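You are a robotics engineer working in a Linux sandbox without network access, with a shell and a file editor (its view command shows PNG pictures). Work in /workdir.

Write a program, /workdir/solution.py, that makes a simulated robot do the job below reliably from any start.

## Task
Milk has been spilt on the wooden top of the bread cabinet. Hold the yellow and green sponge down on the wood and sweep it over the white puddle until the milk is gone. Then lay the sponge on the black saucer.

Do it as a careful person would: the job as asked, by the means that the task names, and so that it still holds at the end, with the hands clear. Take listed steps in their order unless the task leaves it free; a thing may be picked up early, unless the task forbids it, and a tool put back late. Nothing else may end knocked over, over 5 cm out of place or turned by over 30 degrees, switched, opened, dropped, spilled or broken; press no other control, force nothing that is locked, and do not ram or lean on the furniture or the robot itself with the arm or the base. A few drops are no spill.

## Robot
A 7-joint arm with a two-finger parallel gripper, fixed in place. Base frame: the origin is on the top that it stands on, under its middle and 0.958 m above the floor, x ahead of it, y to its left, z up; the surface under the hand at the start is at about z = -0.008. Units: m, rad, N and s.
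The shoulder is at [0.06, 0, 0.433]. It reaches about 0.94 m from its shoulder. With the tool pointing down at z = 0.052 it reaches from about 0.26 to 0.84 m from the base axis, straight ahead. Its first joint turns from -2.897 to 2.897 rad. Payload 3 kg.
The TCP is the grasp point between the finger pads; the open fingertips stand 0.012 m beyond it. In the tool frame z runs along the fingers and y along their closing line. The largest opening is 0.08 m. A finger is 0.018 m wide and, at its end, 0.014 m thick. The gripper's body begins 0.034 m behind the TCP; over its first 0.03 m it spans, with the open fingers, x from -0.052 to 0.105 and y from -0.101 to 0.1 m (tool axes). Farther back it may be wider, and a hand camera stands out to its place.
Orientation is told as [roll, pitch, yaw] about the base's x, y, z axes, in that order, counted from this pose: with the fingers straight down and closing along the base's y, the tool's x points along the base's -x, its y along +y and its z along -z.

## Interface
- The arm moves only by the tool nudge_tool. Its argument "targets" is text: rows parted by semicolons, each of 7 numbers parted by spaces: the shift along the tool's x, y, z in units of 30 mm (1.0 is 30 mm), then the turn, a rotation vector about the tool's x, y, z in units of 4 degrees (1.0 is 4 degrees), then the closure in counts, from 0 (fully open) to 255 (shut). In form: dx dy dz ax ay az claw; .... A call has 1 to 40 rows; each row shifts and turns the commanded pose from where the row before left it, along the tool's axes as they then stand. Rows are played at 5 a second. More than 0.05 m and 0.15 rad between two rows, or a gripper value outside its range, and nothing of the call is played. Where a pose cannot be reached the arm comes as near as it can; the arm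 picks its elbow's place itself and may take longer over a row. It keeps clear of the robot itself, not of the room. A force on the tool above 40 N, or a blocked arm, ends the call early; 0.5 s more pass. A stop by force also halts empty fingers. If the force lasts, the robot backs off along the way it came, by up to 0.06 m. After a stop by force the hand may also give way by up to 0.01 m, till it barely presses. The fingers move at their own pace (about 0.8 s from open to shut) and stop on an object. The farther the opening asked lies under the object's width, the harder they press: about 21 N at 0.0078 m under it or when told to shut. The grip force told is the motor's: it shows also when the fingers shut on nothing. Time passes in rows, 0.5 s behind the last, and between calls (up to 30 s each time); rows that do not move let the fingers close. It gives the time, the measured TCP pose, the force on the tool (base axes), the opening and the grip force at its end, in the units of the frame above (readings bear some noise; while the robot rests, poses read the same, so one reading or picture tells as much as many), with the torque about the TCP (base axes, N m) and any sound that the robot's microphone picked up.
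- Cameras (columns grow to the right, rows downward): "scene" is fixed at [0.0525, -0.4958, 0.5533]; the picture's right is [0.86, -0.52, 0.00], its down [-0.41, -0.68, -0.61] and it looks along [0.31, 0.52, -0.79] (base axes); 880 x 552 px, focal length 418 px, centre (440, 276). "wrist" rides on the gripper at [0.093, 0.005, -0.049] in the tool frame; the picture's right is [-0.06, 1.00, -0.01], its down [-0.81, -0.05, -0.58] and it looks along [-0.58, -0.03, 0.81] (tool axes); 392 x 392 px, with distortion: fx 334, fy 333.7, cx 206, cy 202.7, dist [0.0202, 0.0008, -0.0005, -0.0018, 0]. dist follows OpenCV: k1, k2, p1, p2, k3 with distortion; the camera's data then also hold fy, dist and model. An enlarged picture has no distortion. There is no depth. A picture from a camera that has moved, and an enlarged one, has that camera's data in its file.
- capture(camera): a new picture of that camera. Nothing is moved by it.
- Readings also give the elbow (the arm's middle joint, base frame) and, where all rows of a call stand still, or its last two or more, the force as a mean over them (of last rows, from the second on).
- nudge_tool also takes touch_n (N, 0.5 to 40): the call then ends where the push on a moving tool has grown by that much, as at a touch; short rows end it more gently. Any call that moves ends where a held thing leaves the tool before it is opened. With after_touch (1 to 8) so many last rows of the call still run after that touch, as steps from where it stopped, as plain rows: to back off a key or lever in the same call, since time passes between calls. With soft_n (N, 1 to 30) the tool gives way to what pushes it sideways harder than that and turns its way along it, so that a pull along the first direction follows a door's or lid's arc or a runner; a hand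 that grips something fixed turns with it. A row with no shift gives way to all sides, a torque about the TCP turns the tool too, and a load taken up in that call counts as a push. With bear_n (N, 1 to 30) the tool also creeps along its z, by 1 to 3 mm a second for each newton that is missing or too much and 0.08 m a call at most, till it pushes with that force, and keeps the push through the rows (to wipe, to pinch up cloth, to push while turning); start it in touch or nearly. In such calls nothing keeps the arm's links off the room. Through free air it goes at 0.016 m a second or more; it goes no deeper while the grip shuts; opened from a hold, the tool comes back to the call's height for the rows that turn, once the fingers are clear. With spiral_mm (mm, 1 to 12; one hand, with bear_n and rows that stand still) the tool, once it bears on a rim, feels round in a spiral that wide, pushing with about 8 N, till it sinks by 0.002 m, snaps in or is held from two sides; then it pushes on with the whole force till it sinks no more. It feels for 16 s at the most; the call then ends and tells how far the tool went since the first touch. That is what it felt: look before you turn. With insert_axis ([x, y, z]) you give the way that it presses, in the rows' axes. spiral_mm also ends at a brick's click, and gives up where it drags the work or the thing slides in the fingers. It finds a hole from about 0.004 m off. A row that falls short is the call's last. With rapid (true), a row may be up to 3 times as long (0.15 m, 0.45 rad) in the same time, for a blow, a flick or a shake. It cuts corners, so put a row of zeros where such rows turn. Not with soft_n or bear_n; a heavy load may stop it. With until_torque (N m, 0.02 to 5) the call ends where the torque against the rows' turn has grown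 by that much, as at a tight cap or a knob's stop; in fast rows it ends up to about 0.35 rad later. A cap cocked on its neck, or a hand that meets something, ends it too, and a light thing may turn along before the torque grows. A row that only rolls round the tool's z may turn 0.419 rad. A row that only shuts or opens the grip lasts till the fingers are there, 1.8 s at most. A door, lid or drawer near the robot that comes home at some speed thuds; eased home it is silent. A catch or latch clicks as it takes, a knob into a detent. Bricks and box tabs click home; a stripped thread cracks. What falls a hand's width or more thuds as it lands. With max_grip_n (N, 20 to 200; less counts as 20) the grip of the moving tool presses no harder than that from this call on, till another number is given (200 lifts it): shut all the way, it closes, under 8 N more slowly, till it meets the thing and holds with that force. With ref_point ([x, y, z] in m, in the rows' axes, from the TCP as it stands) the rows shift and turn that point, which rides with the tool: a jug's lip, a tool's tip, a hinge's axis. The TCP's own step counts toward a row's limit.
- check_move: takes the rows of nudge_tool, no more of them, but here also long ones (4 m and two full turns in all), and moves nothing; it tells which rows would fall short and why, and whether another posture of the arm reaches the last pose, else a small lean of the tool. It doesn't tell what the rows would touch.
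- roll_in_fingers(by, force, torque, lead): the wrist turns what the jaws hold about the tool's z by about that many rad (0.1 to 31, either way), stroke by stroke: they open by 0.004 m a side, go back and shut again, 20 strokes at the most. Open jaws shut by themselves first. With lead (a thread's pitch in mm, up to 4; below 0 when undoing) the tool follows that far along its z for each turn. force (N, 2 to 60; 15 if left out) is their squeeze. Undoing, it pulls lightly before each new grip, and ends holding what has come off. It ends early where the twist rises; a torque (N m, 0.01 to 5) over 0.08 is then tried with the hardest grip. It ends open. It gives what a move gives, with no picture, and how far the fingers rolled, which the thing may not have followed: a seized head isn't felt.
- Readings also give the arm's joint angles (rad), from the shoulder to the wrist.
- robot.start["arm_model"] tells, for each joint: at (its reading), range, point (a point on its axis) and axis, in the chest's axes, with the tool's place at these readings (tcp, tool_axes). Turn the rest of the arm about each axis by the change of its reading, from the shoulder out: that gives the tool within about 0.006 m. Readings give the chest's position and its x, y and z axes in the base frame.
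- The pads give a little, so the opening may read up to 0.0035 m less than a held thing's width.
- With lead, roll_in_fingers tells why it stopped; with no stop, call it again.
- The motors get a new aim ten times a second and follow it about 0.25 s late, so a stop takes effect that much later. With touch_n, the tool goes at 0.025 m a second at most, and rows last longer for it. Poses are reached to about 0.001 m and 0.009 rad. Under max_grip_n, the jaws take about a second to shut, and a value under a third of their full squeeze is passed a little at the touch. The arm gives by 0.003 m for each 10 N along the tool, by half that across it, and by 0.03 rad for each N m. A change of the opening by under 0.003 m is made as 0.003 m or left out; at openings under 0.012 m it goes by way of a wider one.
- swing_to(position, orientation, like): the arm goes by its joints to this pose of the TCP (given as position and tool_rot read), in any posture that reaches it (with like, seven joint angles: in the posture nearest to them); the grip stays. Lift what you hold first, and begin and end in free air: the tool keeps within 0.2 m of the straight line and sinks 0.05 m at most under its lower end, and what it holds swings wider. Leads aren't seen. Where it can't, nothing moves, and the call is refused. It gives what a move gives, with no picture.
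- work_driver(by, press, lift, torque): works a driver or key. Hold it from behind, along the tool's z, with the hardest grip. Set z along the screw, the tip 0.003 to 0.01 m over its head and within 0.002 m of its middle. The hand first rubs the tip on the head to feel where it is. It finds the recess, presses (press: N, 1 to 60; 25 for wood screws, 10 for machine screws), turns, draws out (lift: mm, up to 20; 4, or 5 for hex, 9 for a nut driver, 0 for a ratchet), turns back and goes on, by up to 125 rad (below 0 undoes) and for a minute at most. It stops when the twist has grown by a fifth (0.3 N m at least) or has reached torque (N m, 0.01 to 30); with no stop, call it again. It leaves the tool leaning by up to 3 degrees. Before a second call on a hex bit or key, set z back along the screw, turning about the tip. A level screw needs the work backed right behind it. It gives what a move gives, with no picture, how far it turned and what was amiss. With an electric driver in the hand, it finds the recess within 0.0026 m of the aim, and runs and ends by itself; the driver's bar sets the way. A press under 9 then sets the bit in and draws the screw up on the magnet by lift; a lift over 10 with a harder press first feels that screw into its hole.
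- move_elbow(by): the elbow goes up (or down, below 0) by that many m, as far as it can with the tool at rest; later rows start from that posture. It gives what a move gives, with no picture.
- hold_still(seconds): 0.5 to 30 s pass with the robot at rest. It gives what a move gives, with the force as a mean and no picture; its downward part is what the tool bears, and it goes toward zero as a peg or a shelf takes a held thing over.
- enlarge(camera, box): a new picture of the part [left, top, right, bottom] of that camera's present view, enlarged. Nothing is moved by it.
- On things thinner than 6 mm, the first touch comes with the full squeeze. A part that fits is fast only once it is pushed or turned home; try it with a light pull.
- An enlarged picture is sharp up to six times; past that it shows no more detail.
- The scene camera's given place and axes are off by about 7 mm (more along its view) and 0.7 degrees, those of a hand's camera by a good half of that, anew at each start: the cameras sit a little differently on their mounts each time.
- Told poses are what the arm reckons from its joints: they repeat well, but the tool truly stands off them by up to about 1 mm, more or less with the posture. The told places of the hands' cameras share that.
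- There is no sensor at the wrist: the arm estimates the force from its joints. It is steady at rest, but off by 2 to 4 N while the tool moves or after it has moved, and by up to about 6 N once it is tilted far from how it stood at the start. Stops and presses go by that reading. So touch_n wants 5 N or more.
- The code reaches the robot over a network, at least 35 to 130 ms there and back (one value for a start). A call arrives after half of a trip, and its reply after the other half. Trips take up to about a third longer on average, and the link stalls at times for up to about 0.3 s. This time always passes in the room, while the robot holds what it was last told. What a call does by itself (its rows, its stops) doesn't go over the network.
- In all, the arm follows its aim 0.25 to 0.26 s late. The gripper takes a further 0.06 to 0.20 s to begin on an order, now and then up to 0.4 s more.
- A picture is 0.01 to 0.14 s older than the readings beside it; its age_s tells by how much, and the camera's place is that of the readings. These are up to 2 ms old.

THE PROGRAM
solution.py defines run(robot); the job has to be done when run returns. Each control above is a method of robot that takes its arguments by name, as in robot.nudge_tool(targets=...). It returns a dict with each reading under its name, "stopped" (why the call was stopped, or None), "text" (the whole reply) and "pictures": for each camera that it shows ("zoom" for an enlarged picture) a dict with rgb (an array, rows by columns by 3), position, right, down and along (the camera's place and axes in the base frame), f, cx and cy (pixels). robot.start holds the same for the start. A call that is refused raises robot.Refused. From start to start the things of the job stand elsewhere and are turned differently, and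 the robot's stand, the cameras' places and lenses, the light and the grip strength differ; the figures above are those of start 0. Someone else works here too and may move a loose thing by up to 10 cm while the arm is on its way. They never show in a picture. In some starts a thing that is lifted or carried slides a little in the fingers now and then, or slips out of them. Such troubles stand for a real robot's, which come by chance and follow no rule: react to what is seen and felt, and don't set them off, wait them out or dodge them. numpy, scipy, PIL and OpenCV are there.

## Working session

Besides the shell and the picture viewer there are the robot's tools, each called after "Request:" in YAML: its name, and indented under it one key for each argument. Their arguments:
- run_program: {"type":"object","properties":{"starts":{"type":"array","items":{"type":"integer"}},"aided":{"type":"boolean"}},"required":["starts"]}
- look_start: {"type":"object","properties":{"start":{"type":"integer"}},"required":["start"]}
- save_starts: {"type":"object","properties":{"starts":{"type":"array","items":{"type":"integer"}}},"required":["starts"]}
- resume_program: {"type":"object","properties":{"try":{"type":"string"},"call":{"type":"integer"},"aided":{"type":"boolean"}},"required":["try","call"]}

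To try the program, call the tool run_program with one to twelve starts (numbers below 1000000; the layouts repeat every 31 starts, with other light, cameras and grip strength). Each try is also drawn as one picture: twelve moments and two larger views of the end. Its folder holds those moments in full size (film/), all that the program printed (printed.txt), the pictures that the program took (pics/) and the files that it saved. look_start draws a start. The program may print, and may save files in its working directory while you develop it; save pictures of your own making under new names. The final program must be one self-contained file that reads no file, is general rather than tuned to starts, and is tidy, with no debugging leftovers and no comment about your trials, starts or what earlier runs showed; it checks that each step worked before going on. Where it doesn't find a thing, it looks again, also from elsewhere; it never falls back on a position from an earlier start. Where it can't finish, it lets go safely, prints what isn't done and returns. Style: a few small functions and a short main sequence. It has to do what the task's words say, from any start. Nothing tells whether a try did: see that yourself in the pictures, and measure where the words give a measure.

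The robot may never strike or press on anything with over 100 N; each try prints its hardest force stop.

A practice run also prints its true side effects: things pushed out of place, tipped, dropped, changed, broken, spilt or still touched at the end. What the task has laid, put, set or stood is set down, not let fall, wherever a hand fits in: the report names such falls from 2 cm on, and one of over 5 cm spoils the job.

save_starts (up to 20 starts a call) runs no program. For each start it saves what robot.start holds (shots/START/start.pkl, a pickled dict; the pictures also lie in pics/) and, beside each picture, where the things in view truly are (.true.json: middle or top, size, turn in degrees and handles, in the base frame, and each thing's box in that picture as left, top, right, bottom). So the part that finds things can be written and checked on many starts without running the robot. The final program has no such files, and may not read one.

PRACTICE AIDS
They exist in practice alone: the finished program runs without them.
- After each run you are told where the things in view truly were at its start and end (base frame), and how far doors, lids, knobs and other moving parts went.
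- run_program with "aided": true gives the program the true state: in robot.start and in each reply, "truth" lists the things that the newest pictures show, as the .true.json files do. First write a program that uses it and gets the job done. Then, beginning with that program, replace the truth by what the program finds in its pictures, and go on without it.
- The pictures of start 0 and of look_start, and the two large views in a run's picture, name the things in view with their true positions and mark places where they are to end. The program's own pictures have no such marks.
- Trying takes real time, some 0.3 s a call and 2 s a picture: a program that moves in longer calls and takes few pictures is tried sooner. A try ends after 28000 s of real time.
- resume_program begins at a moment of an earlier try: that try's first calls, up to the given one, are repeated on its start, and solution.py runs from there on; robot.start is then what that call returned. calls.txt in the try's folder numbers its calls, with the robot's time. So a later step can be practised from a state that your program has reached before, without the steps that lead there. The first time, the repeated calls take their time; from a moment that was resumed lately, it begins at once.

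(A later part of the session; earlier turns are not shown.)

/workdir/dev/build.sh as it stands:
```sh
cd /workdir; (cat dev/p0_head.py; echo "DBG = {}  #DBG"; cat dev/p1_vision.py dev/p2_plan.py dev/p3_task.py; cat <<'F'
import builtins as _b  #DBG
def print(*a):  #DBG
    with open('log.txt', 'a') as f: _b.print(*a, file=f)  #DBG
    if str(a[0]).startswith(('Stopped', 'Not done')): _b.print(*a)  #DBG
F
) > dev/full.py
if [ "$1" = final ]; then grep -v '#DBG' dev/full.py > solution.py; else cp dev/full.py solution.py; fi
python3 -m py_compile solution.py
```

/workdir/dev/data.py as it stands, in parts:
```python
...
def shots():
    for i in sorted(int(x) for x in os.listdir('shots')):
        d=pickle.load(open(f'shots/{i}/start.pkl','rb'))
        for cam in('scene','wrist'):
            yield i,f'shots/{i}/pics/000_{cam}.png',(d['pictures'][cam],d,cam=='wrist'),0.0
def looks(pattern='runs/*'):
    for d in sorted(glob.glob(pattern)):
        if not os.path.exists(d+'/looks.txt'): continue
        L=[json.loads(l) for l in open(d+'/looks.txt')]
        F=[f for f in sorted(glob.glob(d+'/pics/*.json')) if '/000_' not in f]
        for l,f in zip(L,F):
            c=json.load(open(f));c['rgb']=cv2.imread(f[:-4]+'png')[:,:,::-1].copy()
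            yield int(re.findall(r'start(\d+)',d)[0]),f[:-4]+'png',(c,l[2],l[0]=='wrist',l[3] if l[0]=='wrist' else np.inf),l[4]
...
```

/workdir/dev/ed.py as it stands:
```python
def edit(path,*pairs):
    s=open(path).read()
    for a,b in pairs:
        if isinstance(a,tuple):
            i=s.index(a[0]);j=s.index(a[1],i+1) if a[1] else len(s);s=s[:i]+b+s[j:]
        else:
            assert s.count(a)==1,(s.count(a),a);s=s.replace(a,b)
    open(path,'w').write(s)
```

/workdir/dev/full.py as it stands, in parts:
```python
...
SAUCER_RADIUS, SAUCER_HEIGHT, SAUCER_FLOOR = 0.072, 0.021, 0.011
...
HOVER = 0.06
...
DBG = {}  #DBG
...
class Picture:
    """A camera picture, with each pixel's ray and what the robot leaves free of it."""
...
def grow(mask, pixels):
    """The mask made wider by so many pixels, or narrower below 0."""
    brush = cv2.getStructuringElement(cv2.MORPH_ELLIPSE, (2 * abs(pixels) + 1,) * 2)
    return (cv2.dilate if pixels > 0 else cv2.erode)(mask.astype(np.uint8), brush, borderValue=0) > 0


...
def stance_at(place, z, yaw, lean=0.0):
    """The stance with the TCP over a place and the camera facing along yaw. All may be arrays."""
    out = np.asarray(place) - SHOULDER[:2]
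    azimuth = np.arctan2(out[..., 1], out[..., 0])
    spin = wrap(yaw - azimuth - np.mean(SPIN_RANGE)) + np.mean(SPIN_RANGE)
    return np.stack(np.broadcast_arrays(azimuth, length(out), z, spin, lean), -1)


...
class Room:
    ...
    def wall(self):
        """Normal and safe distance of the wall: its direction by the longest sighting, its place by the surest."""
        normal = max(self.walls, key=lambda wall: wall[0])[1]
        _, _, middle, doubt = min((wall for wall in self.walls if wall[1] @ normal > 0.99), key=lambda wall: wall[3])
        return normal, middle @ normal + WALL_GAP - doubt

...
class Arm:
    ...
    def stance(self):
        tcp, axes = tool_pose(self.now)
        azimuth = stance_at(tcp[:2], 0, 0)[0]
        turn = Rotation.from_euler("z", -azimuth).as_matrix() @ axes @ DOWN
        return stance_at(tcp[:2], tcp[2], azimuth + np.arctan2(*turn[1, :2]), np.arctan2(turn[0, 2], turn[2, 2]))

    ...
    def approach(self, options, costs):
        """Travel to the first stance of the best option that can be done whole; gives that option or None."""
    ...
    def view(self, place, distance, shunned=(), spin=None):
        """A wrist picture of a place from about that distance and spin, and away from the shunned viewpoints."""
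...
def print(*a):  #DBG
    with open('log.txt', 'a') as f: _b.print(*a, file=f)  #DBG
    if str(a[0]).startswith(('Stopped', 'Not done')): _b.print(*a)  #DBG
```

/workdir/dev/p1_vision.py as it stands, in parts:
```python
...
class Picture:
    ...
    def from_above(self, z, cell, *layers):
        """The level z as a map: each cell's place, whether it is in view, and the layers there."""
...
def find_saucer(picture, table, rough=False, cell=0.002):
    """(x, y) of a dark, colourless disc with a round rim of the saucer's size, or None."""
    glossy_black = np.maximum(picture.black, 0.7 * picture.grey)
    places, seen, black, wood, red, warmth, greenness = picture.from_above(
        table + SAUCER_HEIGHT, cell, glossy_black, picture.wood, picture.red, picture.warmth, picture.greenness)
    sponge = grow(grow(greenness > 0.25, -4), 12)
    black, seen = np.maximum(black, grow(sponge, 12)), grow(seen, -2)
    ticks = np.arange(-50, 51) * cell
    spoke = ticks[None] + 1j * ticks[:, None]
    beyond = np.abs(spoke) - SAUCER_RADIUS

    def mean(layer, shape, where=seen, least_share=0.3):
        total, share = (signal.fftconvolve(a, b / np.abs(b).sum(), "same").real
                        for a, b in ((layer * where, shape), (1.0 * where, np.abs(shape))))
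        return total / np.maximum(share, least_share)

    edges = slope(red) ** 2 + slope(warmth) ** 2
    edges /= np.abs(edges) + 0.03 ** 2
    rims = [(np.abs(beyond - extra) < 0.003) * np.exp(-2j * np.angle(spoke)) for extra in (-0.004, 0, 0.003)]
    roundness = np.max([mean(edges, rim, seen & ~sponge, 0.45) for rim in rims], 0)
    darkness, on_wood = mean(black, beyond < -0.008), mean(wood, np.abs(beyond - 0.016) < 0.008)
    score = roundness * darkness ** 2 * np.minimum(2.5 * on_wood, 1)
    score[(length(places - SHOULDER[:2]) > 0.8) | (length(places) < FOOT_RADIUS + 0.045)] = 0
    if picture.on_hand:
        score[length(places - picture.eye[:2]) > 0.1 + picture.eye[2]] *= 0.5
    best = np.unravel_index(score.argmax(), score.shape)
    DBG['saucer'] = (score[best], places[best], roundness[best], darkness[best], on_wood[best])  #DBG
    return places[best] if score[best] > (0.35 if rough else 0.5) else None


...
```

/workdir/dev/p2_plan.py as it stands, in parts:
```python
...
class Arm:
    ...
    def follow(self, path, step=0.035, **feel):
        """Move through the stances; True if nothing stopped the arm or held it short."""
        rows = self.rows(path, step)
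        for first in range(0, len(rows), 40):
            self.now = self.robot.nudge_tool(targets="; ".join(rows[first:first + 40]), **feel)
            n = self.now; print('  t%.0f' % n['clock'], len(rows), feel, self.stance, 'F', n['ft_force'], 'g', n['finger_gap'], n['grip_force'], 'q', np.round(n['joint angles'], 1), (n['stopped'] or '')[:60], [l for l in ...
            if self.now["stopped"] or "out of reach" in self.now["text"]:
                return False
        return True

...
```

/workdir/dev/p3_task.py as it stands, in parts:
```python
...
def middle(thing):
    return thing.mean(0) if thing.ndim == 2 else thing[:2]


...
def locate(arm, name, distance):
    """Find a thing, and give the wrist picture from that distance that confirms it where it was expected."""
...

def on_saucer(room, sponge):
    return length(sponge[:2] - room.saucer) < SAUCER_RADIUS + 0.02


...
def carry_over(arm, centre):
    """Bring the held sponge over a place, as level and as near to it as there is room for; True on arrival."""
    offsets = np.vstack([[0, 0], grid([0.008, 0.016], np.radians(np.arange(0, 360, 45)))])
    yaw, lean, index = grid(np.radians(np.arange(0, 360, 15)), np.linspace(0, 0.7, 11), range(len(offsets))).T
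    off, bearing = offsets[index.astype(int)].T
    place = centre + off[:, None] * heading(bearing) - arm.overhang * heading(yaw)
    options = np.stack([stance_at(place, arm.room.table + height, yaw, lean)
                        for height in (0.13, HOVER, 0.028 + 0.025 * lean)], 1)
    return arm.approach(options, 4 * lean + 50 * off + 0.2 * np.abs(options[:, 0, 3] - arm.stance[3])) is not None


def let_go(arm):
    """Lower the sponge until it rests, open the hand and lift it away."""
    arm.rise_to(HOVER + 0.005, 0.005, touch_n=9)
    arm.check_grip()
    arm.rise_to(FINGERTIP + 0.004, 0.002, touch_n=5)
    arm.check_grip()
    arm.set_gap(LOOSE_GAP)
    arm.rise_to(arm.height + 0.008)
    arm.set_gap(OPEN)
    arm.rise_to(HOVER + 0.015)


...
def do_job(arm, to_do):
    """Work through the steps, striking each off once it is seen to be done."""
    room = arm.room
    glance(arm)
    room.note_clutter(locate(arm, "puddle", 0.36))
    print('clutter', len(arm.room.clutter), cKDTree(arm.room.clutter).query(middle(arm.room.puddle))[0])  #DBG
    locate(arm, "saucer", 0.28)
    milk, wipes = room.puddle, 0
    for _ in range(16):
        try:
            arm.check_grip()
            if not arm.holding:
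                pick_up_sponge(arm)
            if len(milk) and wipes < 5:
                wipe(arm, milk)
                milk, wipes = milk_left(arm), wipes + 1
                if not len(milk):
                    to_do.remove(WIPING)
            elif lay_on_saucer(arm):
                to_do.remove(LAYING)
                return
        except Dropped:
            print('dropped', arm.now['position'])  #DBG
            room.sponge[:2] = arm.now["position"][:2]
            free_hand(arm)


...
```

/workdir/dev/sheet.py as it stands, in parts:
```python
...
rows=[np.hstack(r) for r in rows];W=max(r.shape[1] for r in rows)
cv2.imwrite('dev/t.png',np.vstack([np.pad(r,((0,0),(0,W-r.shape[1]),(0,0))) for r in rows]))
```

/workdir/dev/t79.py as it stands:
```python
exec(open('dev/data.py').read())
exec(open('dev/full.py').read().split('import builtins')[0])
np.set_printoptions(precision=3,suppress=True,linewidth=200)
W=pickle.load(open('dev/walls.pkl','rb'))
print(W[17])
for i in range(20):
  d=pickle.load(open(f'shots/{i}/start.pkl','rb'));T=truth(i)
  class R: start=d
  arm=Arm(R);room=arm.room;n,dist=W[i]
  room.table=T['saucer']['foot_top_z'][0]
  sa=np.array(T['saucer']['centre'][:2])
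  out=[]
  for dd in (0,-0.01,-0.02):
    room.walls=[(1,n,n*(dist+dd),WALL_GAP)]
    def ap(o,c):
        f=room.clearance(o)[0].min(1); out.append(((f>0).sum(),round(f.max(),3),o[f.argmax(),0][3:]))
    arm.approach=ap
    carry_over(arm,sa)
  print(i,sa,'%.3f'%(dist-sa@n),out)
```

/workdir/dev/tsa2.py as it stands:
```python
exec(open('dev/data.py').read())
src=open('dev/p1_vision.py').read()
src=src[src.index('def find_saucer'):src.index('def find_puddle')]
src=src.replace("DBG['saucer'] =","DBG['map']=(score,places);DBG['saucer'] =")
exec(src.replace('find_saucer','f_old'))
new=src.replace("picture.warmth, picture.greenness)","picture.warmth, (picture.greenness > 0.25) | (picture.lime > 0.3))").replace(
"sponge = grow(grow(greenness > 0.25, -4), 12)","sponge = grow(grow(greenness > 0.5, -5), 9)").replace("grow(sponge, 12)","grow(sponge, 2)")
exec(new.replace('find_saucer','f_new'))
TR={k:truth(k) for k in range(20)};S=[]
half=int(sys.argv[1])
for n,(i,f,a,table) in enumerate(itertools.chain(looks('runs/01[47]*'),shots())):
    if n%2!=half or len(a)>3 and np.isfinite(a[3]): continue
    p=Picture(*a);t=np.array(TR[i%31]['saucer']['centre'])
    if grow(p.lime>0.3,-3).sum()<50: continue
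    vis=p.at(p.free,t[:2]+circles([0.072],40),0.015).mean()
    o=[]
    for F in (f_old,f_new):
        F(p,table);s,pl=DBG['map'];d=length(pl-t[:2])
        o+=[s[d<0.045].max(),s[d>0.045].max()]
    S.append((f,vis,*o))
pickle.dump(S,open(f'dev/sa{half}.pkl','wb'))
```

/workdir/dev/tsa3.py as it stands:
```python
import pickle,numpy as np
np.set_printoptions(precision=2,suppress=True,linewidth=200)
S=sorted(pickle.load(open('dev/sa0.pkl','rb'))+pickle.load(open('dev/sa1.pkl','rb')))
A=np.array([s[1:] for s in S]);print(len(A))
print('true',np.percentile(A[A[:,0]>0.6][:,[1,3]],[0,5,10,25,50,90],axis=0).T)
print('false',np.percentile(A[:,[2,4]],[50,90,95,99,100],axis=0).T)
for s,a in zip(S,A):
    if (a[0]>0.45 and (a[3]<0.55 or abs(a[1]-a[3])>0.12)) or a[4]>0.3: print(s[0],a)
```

```bash
cd /workdir && cat > dev/tl.py <<'EOF'
exec(open('dev/data.py').read())
want=['014_start36/pics/074','017_start70/pics/060','017_start69/pics/164','017_start68/pics/057','017_start75/pics/014','shots/65/pics/000_wrist','017_start77/pics/099','014_start47/pics/010']
out=[]
for i,f,a,table in itertools.chain(looks('runs/01[47]*'),shots()):
    if any(w in f for w in want):
        p=Picture(*a);im=cv2.imread(f);m=(p.greenness>0.25)|(p.lime>0.3);m2=p.lime>0.2
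        im[m2&~grow(m2,-1)]=(255,0,0);im[m&~grow(m,-1)]=(0,0,255);cv2.putText(im,f[5:],(3,14),0,0.45,(0,255,255),1);out.append(im)
cv2.imwrite('dev/t.png',np.vstack([np.hstack(out[:4]),np.hstack(out[4:8])]))
EOF
python3 dev/tl.py
```

```text
(no output)
```

View /workdir/dev/t.png

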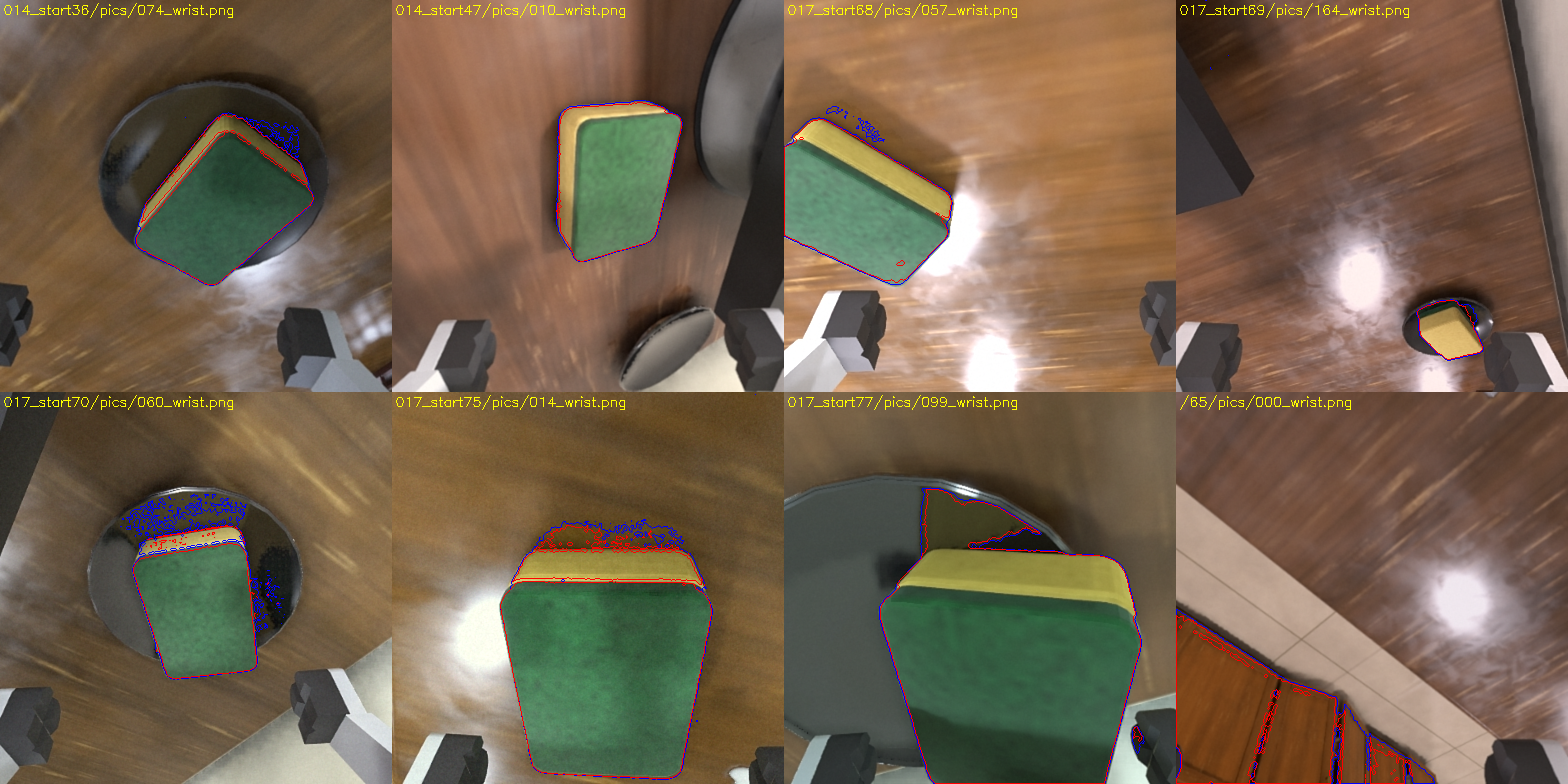

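```bash
cd /workdir && python3 - <<'EOF'
import sys;sys.path.insert(0,'dev')
from ed import edit
edit('dev/tsa2.py',("(picture.lime > 0.3))","(picture.lime > 0.3) & (picture.greenness > -0.35))"),('"grow(sponge, 2)"','"grow(sponge, 8)"'))
EOF
export OMP_NUM_THREADS=1; (python3 dev/tsa2.py 0 & python3 dev/tsa2.py 1; wait); sed -i 's/or a\[4\]>0.3/or (a[4]>0.3 and abs(a[4]-a[2])>0.03)/' dev/tsa3.py; python3 dev/tsa3.py | grep -v "start69.*scene"
```

```text
246
true [[0.05 0.08 0.08 0.78 0.85 0.91]
 [0.36 0.71 0.77 0.82 0.86 0.91]]
false [[0.27 0.39 0.43 0.58 0.8 ]
 [0.26 0.38 0.42 0.58 0.8 ]]
runs/014_start43/pics/035_wrist.png [0.   0.   0.53 0.   0.35]
runs/014_start43/pics/055_wrist.png [0.   0.   0.37 0.   0.32]
runs/014_start43/pics/078_wrist.png [0.   0.   0.47 0.   0.38]
runs/014_start43/pics/083_wrist.png [0.   0.   0.36 0.   0.4 ]
runs/014_start47/pics/010_wrist.png [0.9  0.36 0.23 0.36 0.18]
runs/014_start48/pics/114_wrist.png [1.   0.57 0.12 0.91 0.27]
runs/014_start63/pics/012_wrist.png [0.47 0.58 0.2  0.71 0.17]
runs/017_start64/pics/034_wrist.png [1.   0.92 0.25 0.92 0.3 ]
runs/017_start69/pics/073_wrist.png [0.   0.   0.01 0.   0.4 ]
runs/017_start69/pics/077_wrist.png [0.   0.   0.01 0.   0.4 ]
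runs/017_start69/pics/128_wrist.png [1.   0.08 0.17 0.85 0.17]
runs/017_start69/pics/133_wrist.png [1.   0.05 0.27 0.79 0.18]
runs/017_start69/pics/137_wrist.png [1.   0.1  0.31 0.86 0.31]
runs/017_start69/pics/159_wrist.png [0.57 0.17 0.15 0.92 0.23]
runs/017_start69/pics/164_wrist.png [0.8  0.08 0.25 0.7  0.55]
runs/017_start69/pics/168_wrist.png [0.62 0.09 0.26 0.45 0.32]
runs/017_start69/pics/228_wrist.png [1.   0.05 0.24 0.84 0.24]
runs/017_start69/pics/232_wrist.png [0.65 0.07 0.2  0.87 0.28]
runs/017_start70/pics/003_wrist.png [0.   0.   0.27 0.   0.31]
runs/017_start75/pics/003_wrist.png [0.25 0.22 0.42 0.22 0.38]
runs/017_start75/pics/014_wrist.png [0.   0.   0.35 0.   0.45]
runs/017_start75/pics/060_wrist.png [0.   0.   0.19 0.   0.35]
runs/017_start77/pics/081_wrist.png [1.   0.91 0.49 0.91 0.45]
runs/017_start77/pics/092_wrist.png [1.   0.91 0.56 0.9  0.39]
runs/017_start77/pics/099_wrist.png [0.65 0.45 0.12 0.4  0.06]
runs/017_start95/pics/033_wrist.png [0.   0.   0.37 0.   0.3 ]
shots/109/pics/000_scene.png [1.   0.81 0.16 0.81 0.3 ]
shots/11/pics/000_scene.png [1.   0.84 0.38 0.84 0.32]
shots/12/pics/000_scene.png [1.   0.88 0.38 0.88 0.31]
shots/15/pics/000_scene.png [1.   0.9  0.29 0.9  0.33]
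shots/17/pics/000_scene.png [1.   0.79 0.39 0.79 0.31]
shots/45/pics/000_scene.png [1.   0.87 0.39 0.87 0.35]
shots/46/pics/000_wrist.png [1.   0.42 0.36 0.42 0.36]
shots/48/pics/000_scene.png [1.   0.71 0.37 0.71 0.34]
shots/74/pics/000_scene.png [1.   0.82 0.44 0.82 0.35]
shots/80/pics/000_scene.png [1.   0.53 0.8  0.53 0.8 ]
```

```bash
cd /workdir && python3 - <<'EOF'
import sys;sys.path.insert(0,'dev')
from ed import edit
edit('dev/p1_vision.py',
(("    places, seen, black, wood, red, warmth, greenness = picture.from_above(","    ticks = np.arange(-50, 51)"),
'''    green_or_yellow = (picture.greenness > 0.25) | (picture.lime > 0.3) & (picture.greenness > -0.35)
    places, seen, black, wood, red, warmth, sponge = picture.from_above(
        table + SAUCER_HEIGHT, cell, glossy_black, picture.wood, picture.red, picture.warmth, green_or_yellow)
    sponge = grow(grow(sponge > 0.5, -5), 9)
    black, seen = np.maximum(black, grow(sponge, 8)), grow(seen, -2)
'''))
edit('dev/p3_task.py',
("def on_saucer(room, sponge):",
'''def measure_wall(arm):
    """Look at the wall's foot behind the things from close by, as the hand may have to work near it."""
    room, eyes = arm.room, []
    place = (2 * room.saucer + middle(room.puddle)) / 3
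    while room.walls and len(eyes) < 2 and min(doubt for *_, doubt in room.walls) > 0.015:
        normal, distance = room.wall()
        foot = place + (distance - 0.04 - place @ normal) * normal
        eyes.append(arm.view(foot, 0.28, eyes, stance_at(foot, 0, np.arctan2(*normal[::-1]))[3]).eye)
        print('measured', distance, room.wall()[1], min(doubt for *_, doubt in room.walls))  #DBG


def on_saucer(room, sponge):'''),
('''    locate(arm, "saucer", 0.28)
''','''    locate(arm, "saucer", 0.28)
    measure_wall(arm)
'''),
(("    options = np.stack([stance_at(place, arm.room.table + height, yaw, lean)\n                        for height in (0.13","def let_go"),
'''    stances = np.stack([stance_at(place, arm.room.table + height, yaw, lean)
                        for height in (0.13, HOVER + 0.005, 0.028 + 0.025 * lean)], 1)
    costs = 4 * lean + 50 * off + 0.2 * np.abs(stances[:, 0, 3] - arm.stance[3])
    return any(arm.approach(options, costs) is not None for options in (stances, stances[:, 1:]))


'''))
EOF
sh dev/build.sh; cat dev/sum.py; python3 dev/t79.py 2>&1 | grep -E "^(16|17) "
```

```text
import sys,glob,re
run=sys.argv[1] if len(sys.argv)>1 else sorted(glob.glob('runs/*'))[-1].split('/')[1][:3]
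for d in sorted(glob.glob(f'runs/{run}_*'),key=lambda s:int(s.split('start')[1])):
    try: L=open(d+'/log.txt').read().split('\n')
    except OSError: continue
    out=[]
    for l in L:
        w=l.split()
        if not w: continue
        n=re.findall(r'-?\d+\.?\d*',l)
        if w[0]=='locate': out.append(w[1][:2]+('!' if 'None' in l else '')+('(%.2f)'%float(n[-6]) if w[1]=='saucer' else ''))
        elif w[0]=='hover': out.append('h'+('!' if 'None' in l else ''))
        elif w[0]=='touch': out.append('T%.0f'%(1000*float(n[0])))
        elif w[0]=='overhang': out.append('o%.0f'%(1000*float(w[1])))
        elif w[0]=='wipe': out.append('W(l%s f%s c%s)'%(n[4],n[5],n[6]))
        elif w[0]=='doubtful': out.append('d'+n[0])
        elif w[0] in('drag','dropped','regrip','topple','moved','slid'): out.append(w[0].upper())
        elif w[0]=='check': out.append('chk')
        elif w[0]=='no': out.append('NOAP')
        elif w[0]=='route' and 'False' in l: out.append('nr')
        elif 'out of reach' in l: out.append('OOR')
        elif 'left the tool' in l: out.append('LEFT')
        elif 'passed its' in l or 'block' in l: out.append('FORCE')
    print(d.split('start')[1],' '.join(out))
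16 [ 0.304 -0.111] 0.117 [(np.int64(801), np.float64(0.027), array([0.48, 0.21])), (np.int64(1406), np.float64(0.036), array([0.484, 0.21 ])), (np.int64(405), np.float64(0.017), array([0.455, 0.21 ])), (np.int64(902), np.float64(0.026), array([0.484, 0.21 ])), (np.int64(145), np.float64(0.015), array([0.484, 0.21 ])), (np.int64(415), np.float64(0.016), array([0.484, 0.21 ]))]
17 [0.223 0.153] 0.158 [(np.int64(358), np.float64(0.016), array([2.101, 0.42 ])), (np.int64(640), np.float64(0.025), array([2.39, 0.35])), (np.int64(266), np.float64(0.012), array([2.336, 0.42 ])), (np.int64(548), np.float64(0.015), array([2.39, 0.35])), (np.int64(120), np.float64(0.004), array([2.128, 0.42 ])), (np.int64(309), np.float64(0.005), array([2.128, 0.35 ]))]
```

```bash
cd /workdir && sed -i "s/elif w\[0\]=='check'/elif w[0]=='measured': out.append('wall(%.3f>%.3f,%.3f)'%tuple(map(float,w[1:])))\n        elif w[0]=='check'/" dev/sum.py; grep -B3 -A5 "left the tool" runs/017_start70/log.txt | cut -c1-230; echo; grep -B4 -A8 "passed its\|block" runs/017_start64/log.txt | cut -c1-230; echo;  grep -B4 -A3 "passed its\|block" runs/017_start95/log.txt | cut -c1-230
```

```text
  t36 16 {'bear_n': 5} [ 0.144  0.388  0.016 -0.146 -0.006] F [0.1, 4.0, 4.5] g 0.0353 8.4 q [ 0.1  0.7 -0.1  2.5 -0.3 -0.1  0.4]  []
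  t40 17 {'bear_n': 5} [ 0.145  0.378  0.015 -0.145  0.   ] F [0.3, 4.6, 5.4] g 0.0353 8.4 q [ 0.2  0.7 -0.1  2.6 -0.2 -0.2  0.4]  []
  t44 18 {'bear_n': 5} [ 0.137  0.4    0.015 -0.137  0.   ] F [0.4, 4.1, 5.0] g 0.0357 8.2 q [ 0.1  0.7 -0.   2.5 -0.2 -0.1  0.3]  []
  t47 17 {'bear_n': 5} [ 0.33   0.408  0.016 -0.33   0.004] F [1.1, 1.3, 4.3] g 0.0353 9.0 q [ 0.3  0.7 -0.   2.5 -0.1 -0.1  0.4] stopped in row 10: the held thing left the tool; the command []
  t48 3 {} [ 0.329  0.407  0.054 -0.329  0.002] F [0.4, -0.1, -1.7] g 0.0353 7.7 q [ 0.3  0.6 -0.   2.6 -0.1 -0.   0.4]  []
   route [ 0.329  0.407  0.054 -0.329  0.002] [ 0.201  0.403  0.201 -0.51   0.   ] firm 0.087 0.087 0.096 loose 0.045 True
  t50 7 {} [ 0.203  0.404  0.201 -0.512 -0.004] F [-0.4, 0.7, -1.2] g 0.0353 7.6 q [ 0.2  0.1  0.   2.7 -0.   0.3  0.5]  []
   held 0.0011017863675272244
   wall [0.018 1.   ] 0.4995674375857327 2

  t88 21 {'bear_n': 5} [-0.452  0.253  0.012  2.894  0.053] F [-3.3, -2.7, 6.0] g 0.0368 8.7 q [-0.3  0.8 -0.2  2.8 -0.3 -0.4 -2.6]  []
  t93 24 {'bear_n': 5} [-0.435  0.234  0.012  2.881  0.045] F [-3.2, -2.3, 5.8] g 0.0368 9.0 q [-0.4  0.8 -0.1  2.9 -0.1 -0.5 -2.7]  []
  t98 22 {'bear_n': 5} [-0.448  0.244  0.012  2.893  0.054] F [-2.1, -0.7, 4.4] g 0.0368 8.4 q [-0.4  0.8 -0.1  2.9 -0.2 -0.5 -2.7]  []
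  t103 21 {'bear_n': 5} [-0.453  0.254  0.011  2.89   0.05 ] F [-2.4, -1.7, 4.2] g 0.0368 8.5 q [-0.3  0.8 -0.1  2.8 -0.2 -0.4 -2.7]  []
  t105 24 {'bear_n': 5} [-0.613  0.228  0.012  3.067  0.046] F [0.0, 0.5, 3.1] g 0.0368 8.3 q [-0.4  0.8 -0.2  2.9 -0.3 -0.5 -2.8] stopped in row 9: the arm was blocked (arm near the robot's  []
  t106 3 {} [-0.611  0.228  0.053  3.066  0.049] F [-0.6, 0.9, 0.0] g 0.0366 7.9 q [-0.4  0.6 -0.2  3.  -0.3 -0.4 -2.8]  []
   route [-0.611  0.228  0.053  3.066  0.049] [-0.565  0.274  0.19   2.878  0.298] firm 0.006 0.006 0.032 loose 1.000 True
   straighten t108 [-0.611  0.614  0.     2.996  0.    -0.419 -3.066] [-0.579, 0.613, -0.04, 2.995, -0.054, -0.417, -3.018] None
  t110 7 {} [-0.568  0.274  0.19   2.883  0.299] F [0.1, 1.3, 0.2] g 0.0366 8.4 q [-0.5 -0.1 -0.   2.9 -0.   0.6 -2.9]  []
   held 0.010714961629212136
   wall [0.778 0.628] 0.48314500279768147 5
doubtful 428
   route [-0.568  0.274  0.19   2.883  0.299] [-0.738  0.284  0.174  0.771  0.204] firm 0.031 0.023 0.023 loose 1.000 True

  t69 2 {} [-0.452  0.236  0.028  2.898  0.097] F [0.9, 0.9, -0.9] g 0.0356 8.6 q [-0.4  0.7 -0.1  2.9 -0.2 -0.4 -2.7]  []
  t72 16 {'touch_n': 5} [-0.452  0.235  0.015  2.9    0.097] F [1.1, -0.3, 0.3] g 0.0356 9.1 q [-0.4  0.8 -0.   2.9 -0.1 -0.4 -2.8] stopped in row 9: the force on the tool changed by as much a []
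  t77 23 {'bear_n': 5} [-0.453  0.236  0.012  2.892  0.098] F [-0.2, -1.9, 5.2] g 0.0359 9.2 q [-0.4  0.8 -0.1  2.9 -0.1 -0.4 -2.8]  []
  t82 22 {'bear_n': 5} [-0.461  0.246  0.011  2.905  0.103] F [-1.3, -2.6, 4.7] g 0.0351 9.7 q [-0.4  0.8 -0.1  2.8 -0.2 -0.4 -2.7]  []
  t85 26 {'bear_n': 5} [-0.813  0.219  0.011  3.261  0.097] F [0.5, 1.1, 2.9] g 0.0351 9.0 q [-0.6  0.8 -0.2  2.9 -0.4 -0.5 -2.9] stopped in row 14: the arm was blocked (arm near the robot's []
  t86 3 {} [-0.813  0.219  0.053  3.261  0.097] F [1.8, 1.5, -1.0] g 0.0351 9.6 q [-0.6  0.6 -0.3  3.  -0.5 -0.4 -2.9]  []
   route [-0.813  0.219  0.053  3.261  0.097] [-0.575  0.268  0.196  3.144  0.337] firm 0.004 0.004 0.033 loose 1.000 True
   straighten t88 [-0.813  0.592  0.     3.002  0.    -0.355 -3.261] [-0.812, 0.592, -0.01, 3.002, -0.026, -0.354, -3.245] None
```

```bash
cd /workdir; grep -i "block" runs/017_start64/calls.txt runs/017_start95/calls.txt | cut -c1-500; tail -5 runs/017_start95/calls.txt | cut -c1-300; grep -n "measure_wall\|green_or_yellow" solution.py; grep -c inject solution.py; ls runs | tail -3
```

```text
78 121.9 s check_move
79 123.3 s nudge_tool
80 123.4 s capture
81 123.8 s check_move
82 124.8 s nudge_tool
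237:    green_or_yellow = (picture.greenness > 0.25) | (picture.lime > 0.3) & (picture.greenness > -0.35)
239:        table + SAUCER_HEIGHT, cell, glossy_black, picture.wood, picture.red, picture.warmth, green_or_yellow)
698:def measure_wall(arm):
947:    measure_wall(arm)
0
017_start79
017_start80
017_start95
```

```bash
cd /workdir && sed -i "s/(n\['stopped'\] or '')\[:60\]/(n['stopped'] or '')[:160]/" dev/p2_plan.py && sh dev/build.sh && cat dev/inject.py
```

```text
import sys,pickle,os
os.system('sh dev/build.sh')
modes={}
for a in sys.argv[1:]:
    s,m=a.split(':');modes[tuple(pickle.load(open(f'shots/{s}/start.pkl','rb'))['position'])]=m
open('solution.py','a').write('''
MODES=%r
_run,_wipe,_left,_carry,_let=run,wipe,milk_left,carry_over,let_go
ST={}
def run(robot):
    ST['m']=MODES[min(MODES,key=lambda k:length(np.array(k)-robot.start['position']))];print('mode',ST['m']);_run(robot)
def lose(arm,m):
    if ST['m']!=m: return
    ST['m']=None;print('slid')
    arm.robot.nudge_tool(targets='0 0 0 0 0 0 0;0 0 0 0 0 0 0')
def due(m): return ST['m']==m
def shut(arm): arm.set_gap(GRIP_GAP)
def wipe(arm,milk):
    if due('A'):
        s=arm.stance;g=stance_at(middle(milk),0.1,s[0]+s[3]);g[3]=s[3];arm.follow(g,0.02);lose(arm,'A');shut(arm)
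    _wipe(arm,milk)
def milk_left(arm):
    for m,sg in(('E',1),('F',-1)):
        if due(m):
            arm.approach(stance_at(middle(arm.room.puddle),0.125,arm.stance[0])[None,None],np.zeros(1));back=arm.stance
            arm.robot.nudge_tool(targets=';'.join(['0 0 0 %%d 0 0 146.6'%%sg]*22));lose(arm,m)
            arm.robot.nudge_tool(targets='0 0 -3 0 0 0 0;0 0 0 0 0 0 0',rapid=True)
            arm.robot.nudge_tool(targets=';'.join(['0 0 0 %%d 0 0 0'%%-sg]*22));shut(arm);arm.follow(back)
    r=_left(arm)
    if due('B'): lose(arm,'B');shut(arm)
    return r
def carry_over(arm,c):
    if due('C'): lose(arm,'C');shut(arm)
    for m,a,d in(('G',0,0.06),('H',np.pi/2,0.055)):
        if due(m):
            _carry(arm,c);s=arm.stance;arm.follow(stance_at(c+d*heading(s[0]+s[3]+a),0.1,s[0]+s[3]),0.02);lose(arm,m);shut(arm)
    return _carry(arm,c)
def let_go(arm):
    if due('D'): lose(arm,'D');shut(arm)
    _let(arm)
'''%modes)
```

Request:
run_program:
  starts: [79,110,78,109,65,67,74,81,93,94,66,104]

```text
start 79: the program ran to its end; ended at 195 s after 138 calls; force stops 0; side effects: none; picture: runs/018_start79/film.png
truly, at the start (base frame, m): sponge middle [0.015, -0.216, 0.01]; saucer middle [0.223, 0.153, 0.005], turned -55.0 degrees; bread roll middle [0.594, -0.5, 0.021]
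truly, at the end (base frame, m): sponge middle [0.004, -0.192, 0.01]; saucer middle [0.223, 0.153, 0.005], turned -55.0 degrees; utensil drawer middle [0.02, -0.085, -0.194], slid to 0.0 (shut 0.0, open 0.34)
truly, parts that move: utensil drawer slides from 0 (shut) to 340 (open) mm: 0 at the start, 0 to 0 on the way, 0 at the end
Stopped: the sponge could not be picked up.
Not done: wiping up the milk and laying the sponge on the saucer.

start 110: the program ran to its end; ended at 157 s after 99 calls; force stops 0; side effects: none; picture: runs/018_start110/film.png
truly, at the start (base frame, m): sponge middle [0.015, -0.216, 0.01]; saucer middle [0.223, 0.153, 0.005], turned -55.0 degrees; bread roll middle [0.594, -0.5, 0.021]; roll basket middle [0.654, -0.5, 0.029], turned 0.0 degrees
truly, at the end (base frame, m): sponge middle [0.222, 0.149, 0.022]; saucer middle [0.224, 0.157, 0.005], turned -55.0 degrees
truly, parts that move: utensil drawer slides from 0 (shut) to 340 (open) mm: 0 at the start, 0 to 0 on the way, 0 at the end; order pad drawer slides from 0 (shut) to 340 (open) mm: 0 at the start, 0 to 0 on the way, 0 at the end

start 78: the program ran to its end; ended at 131 s after 78 calls; force stops 0; side effects: none; picture: runs/018_start78/film.png
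truly, at the start (base frame, m): sponge middle [0.037, -0.191, 0.015]; saucer middle [0.304, -0.111, 0.009], turned 56.0 degrees
truly, at the end (base frame, m): sponge middle [0.303, -0.106, 0.026]; saucer middle [0.304, -0.111, 0.009], turned 56.0 degrees

start 109: the program ran to its end; ended at 134 s after 88 calls; force stops 0; side effects: none; picture: runs/018_start109/film.png
truly, at the start (base frame, m): sponge middle [0.037, -0.191, 0.015]; saucer middle [0.304, -0.111, 0.009], turned 56.0 degrees
truly, at the end (base frame, m): sponge middle [0.302, -0.112, 0.026]; saucer middle [0.304, -0.111, 0.009], turned 56.0 degrees

start 65: the program ran to its end; ended at 94 s after 63 calls; force stops 0; side effects: none; picture: runs/018_start65/film.png
truly, at the start (base frame, m): sponge middle [0.261, 0.113, 0.012]; saucer middle [0.213, 0.273, 0.006], turned 150.0 degrees
truly, at the end (base frame, m): sponge middle [0.214, 0.271, 0.023]; saucer middle [0.213, 0.273, 0.006], turned 150.0 degrees

start 67: the program ran to its end; ended at 97 s after 63 calls; force stops 0; side effects: none; picture: runs/018_start67/film.png
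truly, at the start (base frame, m): sponge middle [0.299, 0.112, 0.011]; saucer middle [0.225, 0.492, 0.005], turned 152.0 degrees
truly, at the end (base frame, m): sponge middle [0.224, 0.489, 0.022]; saucer middle [0.225, 0.492, 0.005], turned 152.0 degrees; bread roll middle [0.504, 0.761, 0.022]
truly, parts that move: utensil drawer slides from 0 (shut) to 340 (open) mm: 0 at the start, 0 to 0 on the way, 0 at the end; order pad drawer slides from 0 (shut) to 340 (open) mm: 0 at the start, 0 to 0 on the way, 0 at the end

start 74: the program ran to its end; ended at 181 s after 116 calls; force stops 0; side effects: none; picture: runs/018_start74/film.png
truly, at the start (base frame, m): sponge middle [0.022, -0.195, 0.015]; saucer middle [0.44, 0.009, 0.01], turned 16.0 degrees
truly, at the end (base frame, m): sponge middle [0.442, 0.01, 0.026]; saucer middle [0.44, 0.009, 0.01], turned 16.0 degrees
truly, parts that move: utensil drawer slides from 0 (shut) to 340 (open) mm: 0 at the start, 0 to 0 on the way, 0 at the end

start 81: the program ran to its end; ended at 89 s after 56 calls; force stops 0; side effects: none; picture: runs/018_start81/film.png
truly, at the start (base frame, m): sponge middle [0.068, -0.232, 0.014]; saucer middle [0.263, -0.332, 0.009], turned -149.0 degrees
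truly, at the end (base frame, m): sponge middle [0.266, -0.331, 0.025]; saucer middle [0.263, -0.332, 0.009], turned -149.0 degrees

start 93: the program ran to its end; ended at 116 s after 77 calls; force stops 0; side effects: none; picture: runs/018_start93/film.png
truly, at the start (base frame, m): sponge middle [0.051, -0.249, 0.008]; saucer middle [0.265, -0.03, 0.003], turned -98.0 degrees
truly, at the end (base frame, m): sponge middle [0.264, -0.036, 0.02]; saucer middle [0.265, -0.03, 0.003], turned -98.0 degrees
truly, parts that move: utensil drawer slides from 0 (shut) to 340 (open) mm: 35.5 at the start, 35.5 to 35.5 on the way, 35.5 at the end

start 94: the program ran to its end; ended at 139 s after 78 calls; force stops 0; side effects: none; picture: runs/018_start94/film.png
truly, at the start (base frame, m): sponge middle [0.231, 0.205, 0.006]; saucer middle [0.361, 0.172, 0.001], turned 168.0 degrees
truly, at the end (base frame, m): sponge middle [0.365, 0.172, 0.018]; saucer middle [0.361, 0.172, 0.001], turned 168.0 degrees

start 66: the program ran to its end; ended at 94 s after 60 calls; force stops 0; side effects: none; picture: runs/018_start66/film.png
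truly, at the start (base frame, m): sponge middle [0.333, -0.013, 0.009]; saucer middle [0.322, 0.281, 0.004], turned -64.0 degrees; bread roll middle [0.825, 0.171, 0.02]; roll basket middle [0.884, 0.158, 0.028], turned -12.0 degrees
truly, at the end (base frame, m): sponge middle [0.322, 0.283, 0.02]; saucer middle [0.322, 0.281, 0.004], turned -64.0 degrees
truly, parts that move: utensil drawer slides from 0 (shut) to 340 (open) mm: 0 at the start, 0 to 0 on the way, 0 at the end; order pad drawer slides from 0 (shut) to 340 (open) mm: 0 at the start, 0 to 0 on the way, 0 at the end

start 104: the program ran to its end; ended at 105 s after 61 calls; force stops 0; side effects: none; picture: runs/018_start104/film.png
truly, at the start (base frame, m): sponge middle [0.201, 0.348, 0.016]; saucer middle [0.486, 0.319, 0.011], turned -32.0 degrees
truly, at the end (base frame, m): sponge middle [0.486, 0.322, 0.027]; saucer middle [0.486, 0.319, 0.011], turned -32.0 degrees
truly, parts that move: utensil drawer slides from 0 (shut) to 340 (open) mm: 0 at the start, 0 to 0 on the way, 0 at the end; order pad drawer slides from 0 (shut) to 340 (open) mm: 0 at the start, 0 to 0 on the way, 0 at the end
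```

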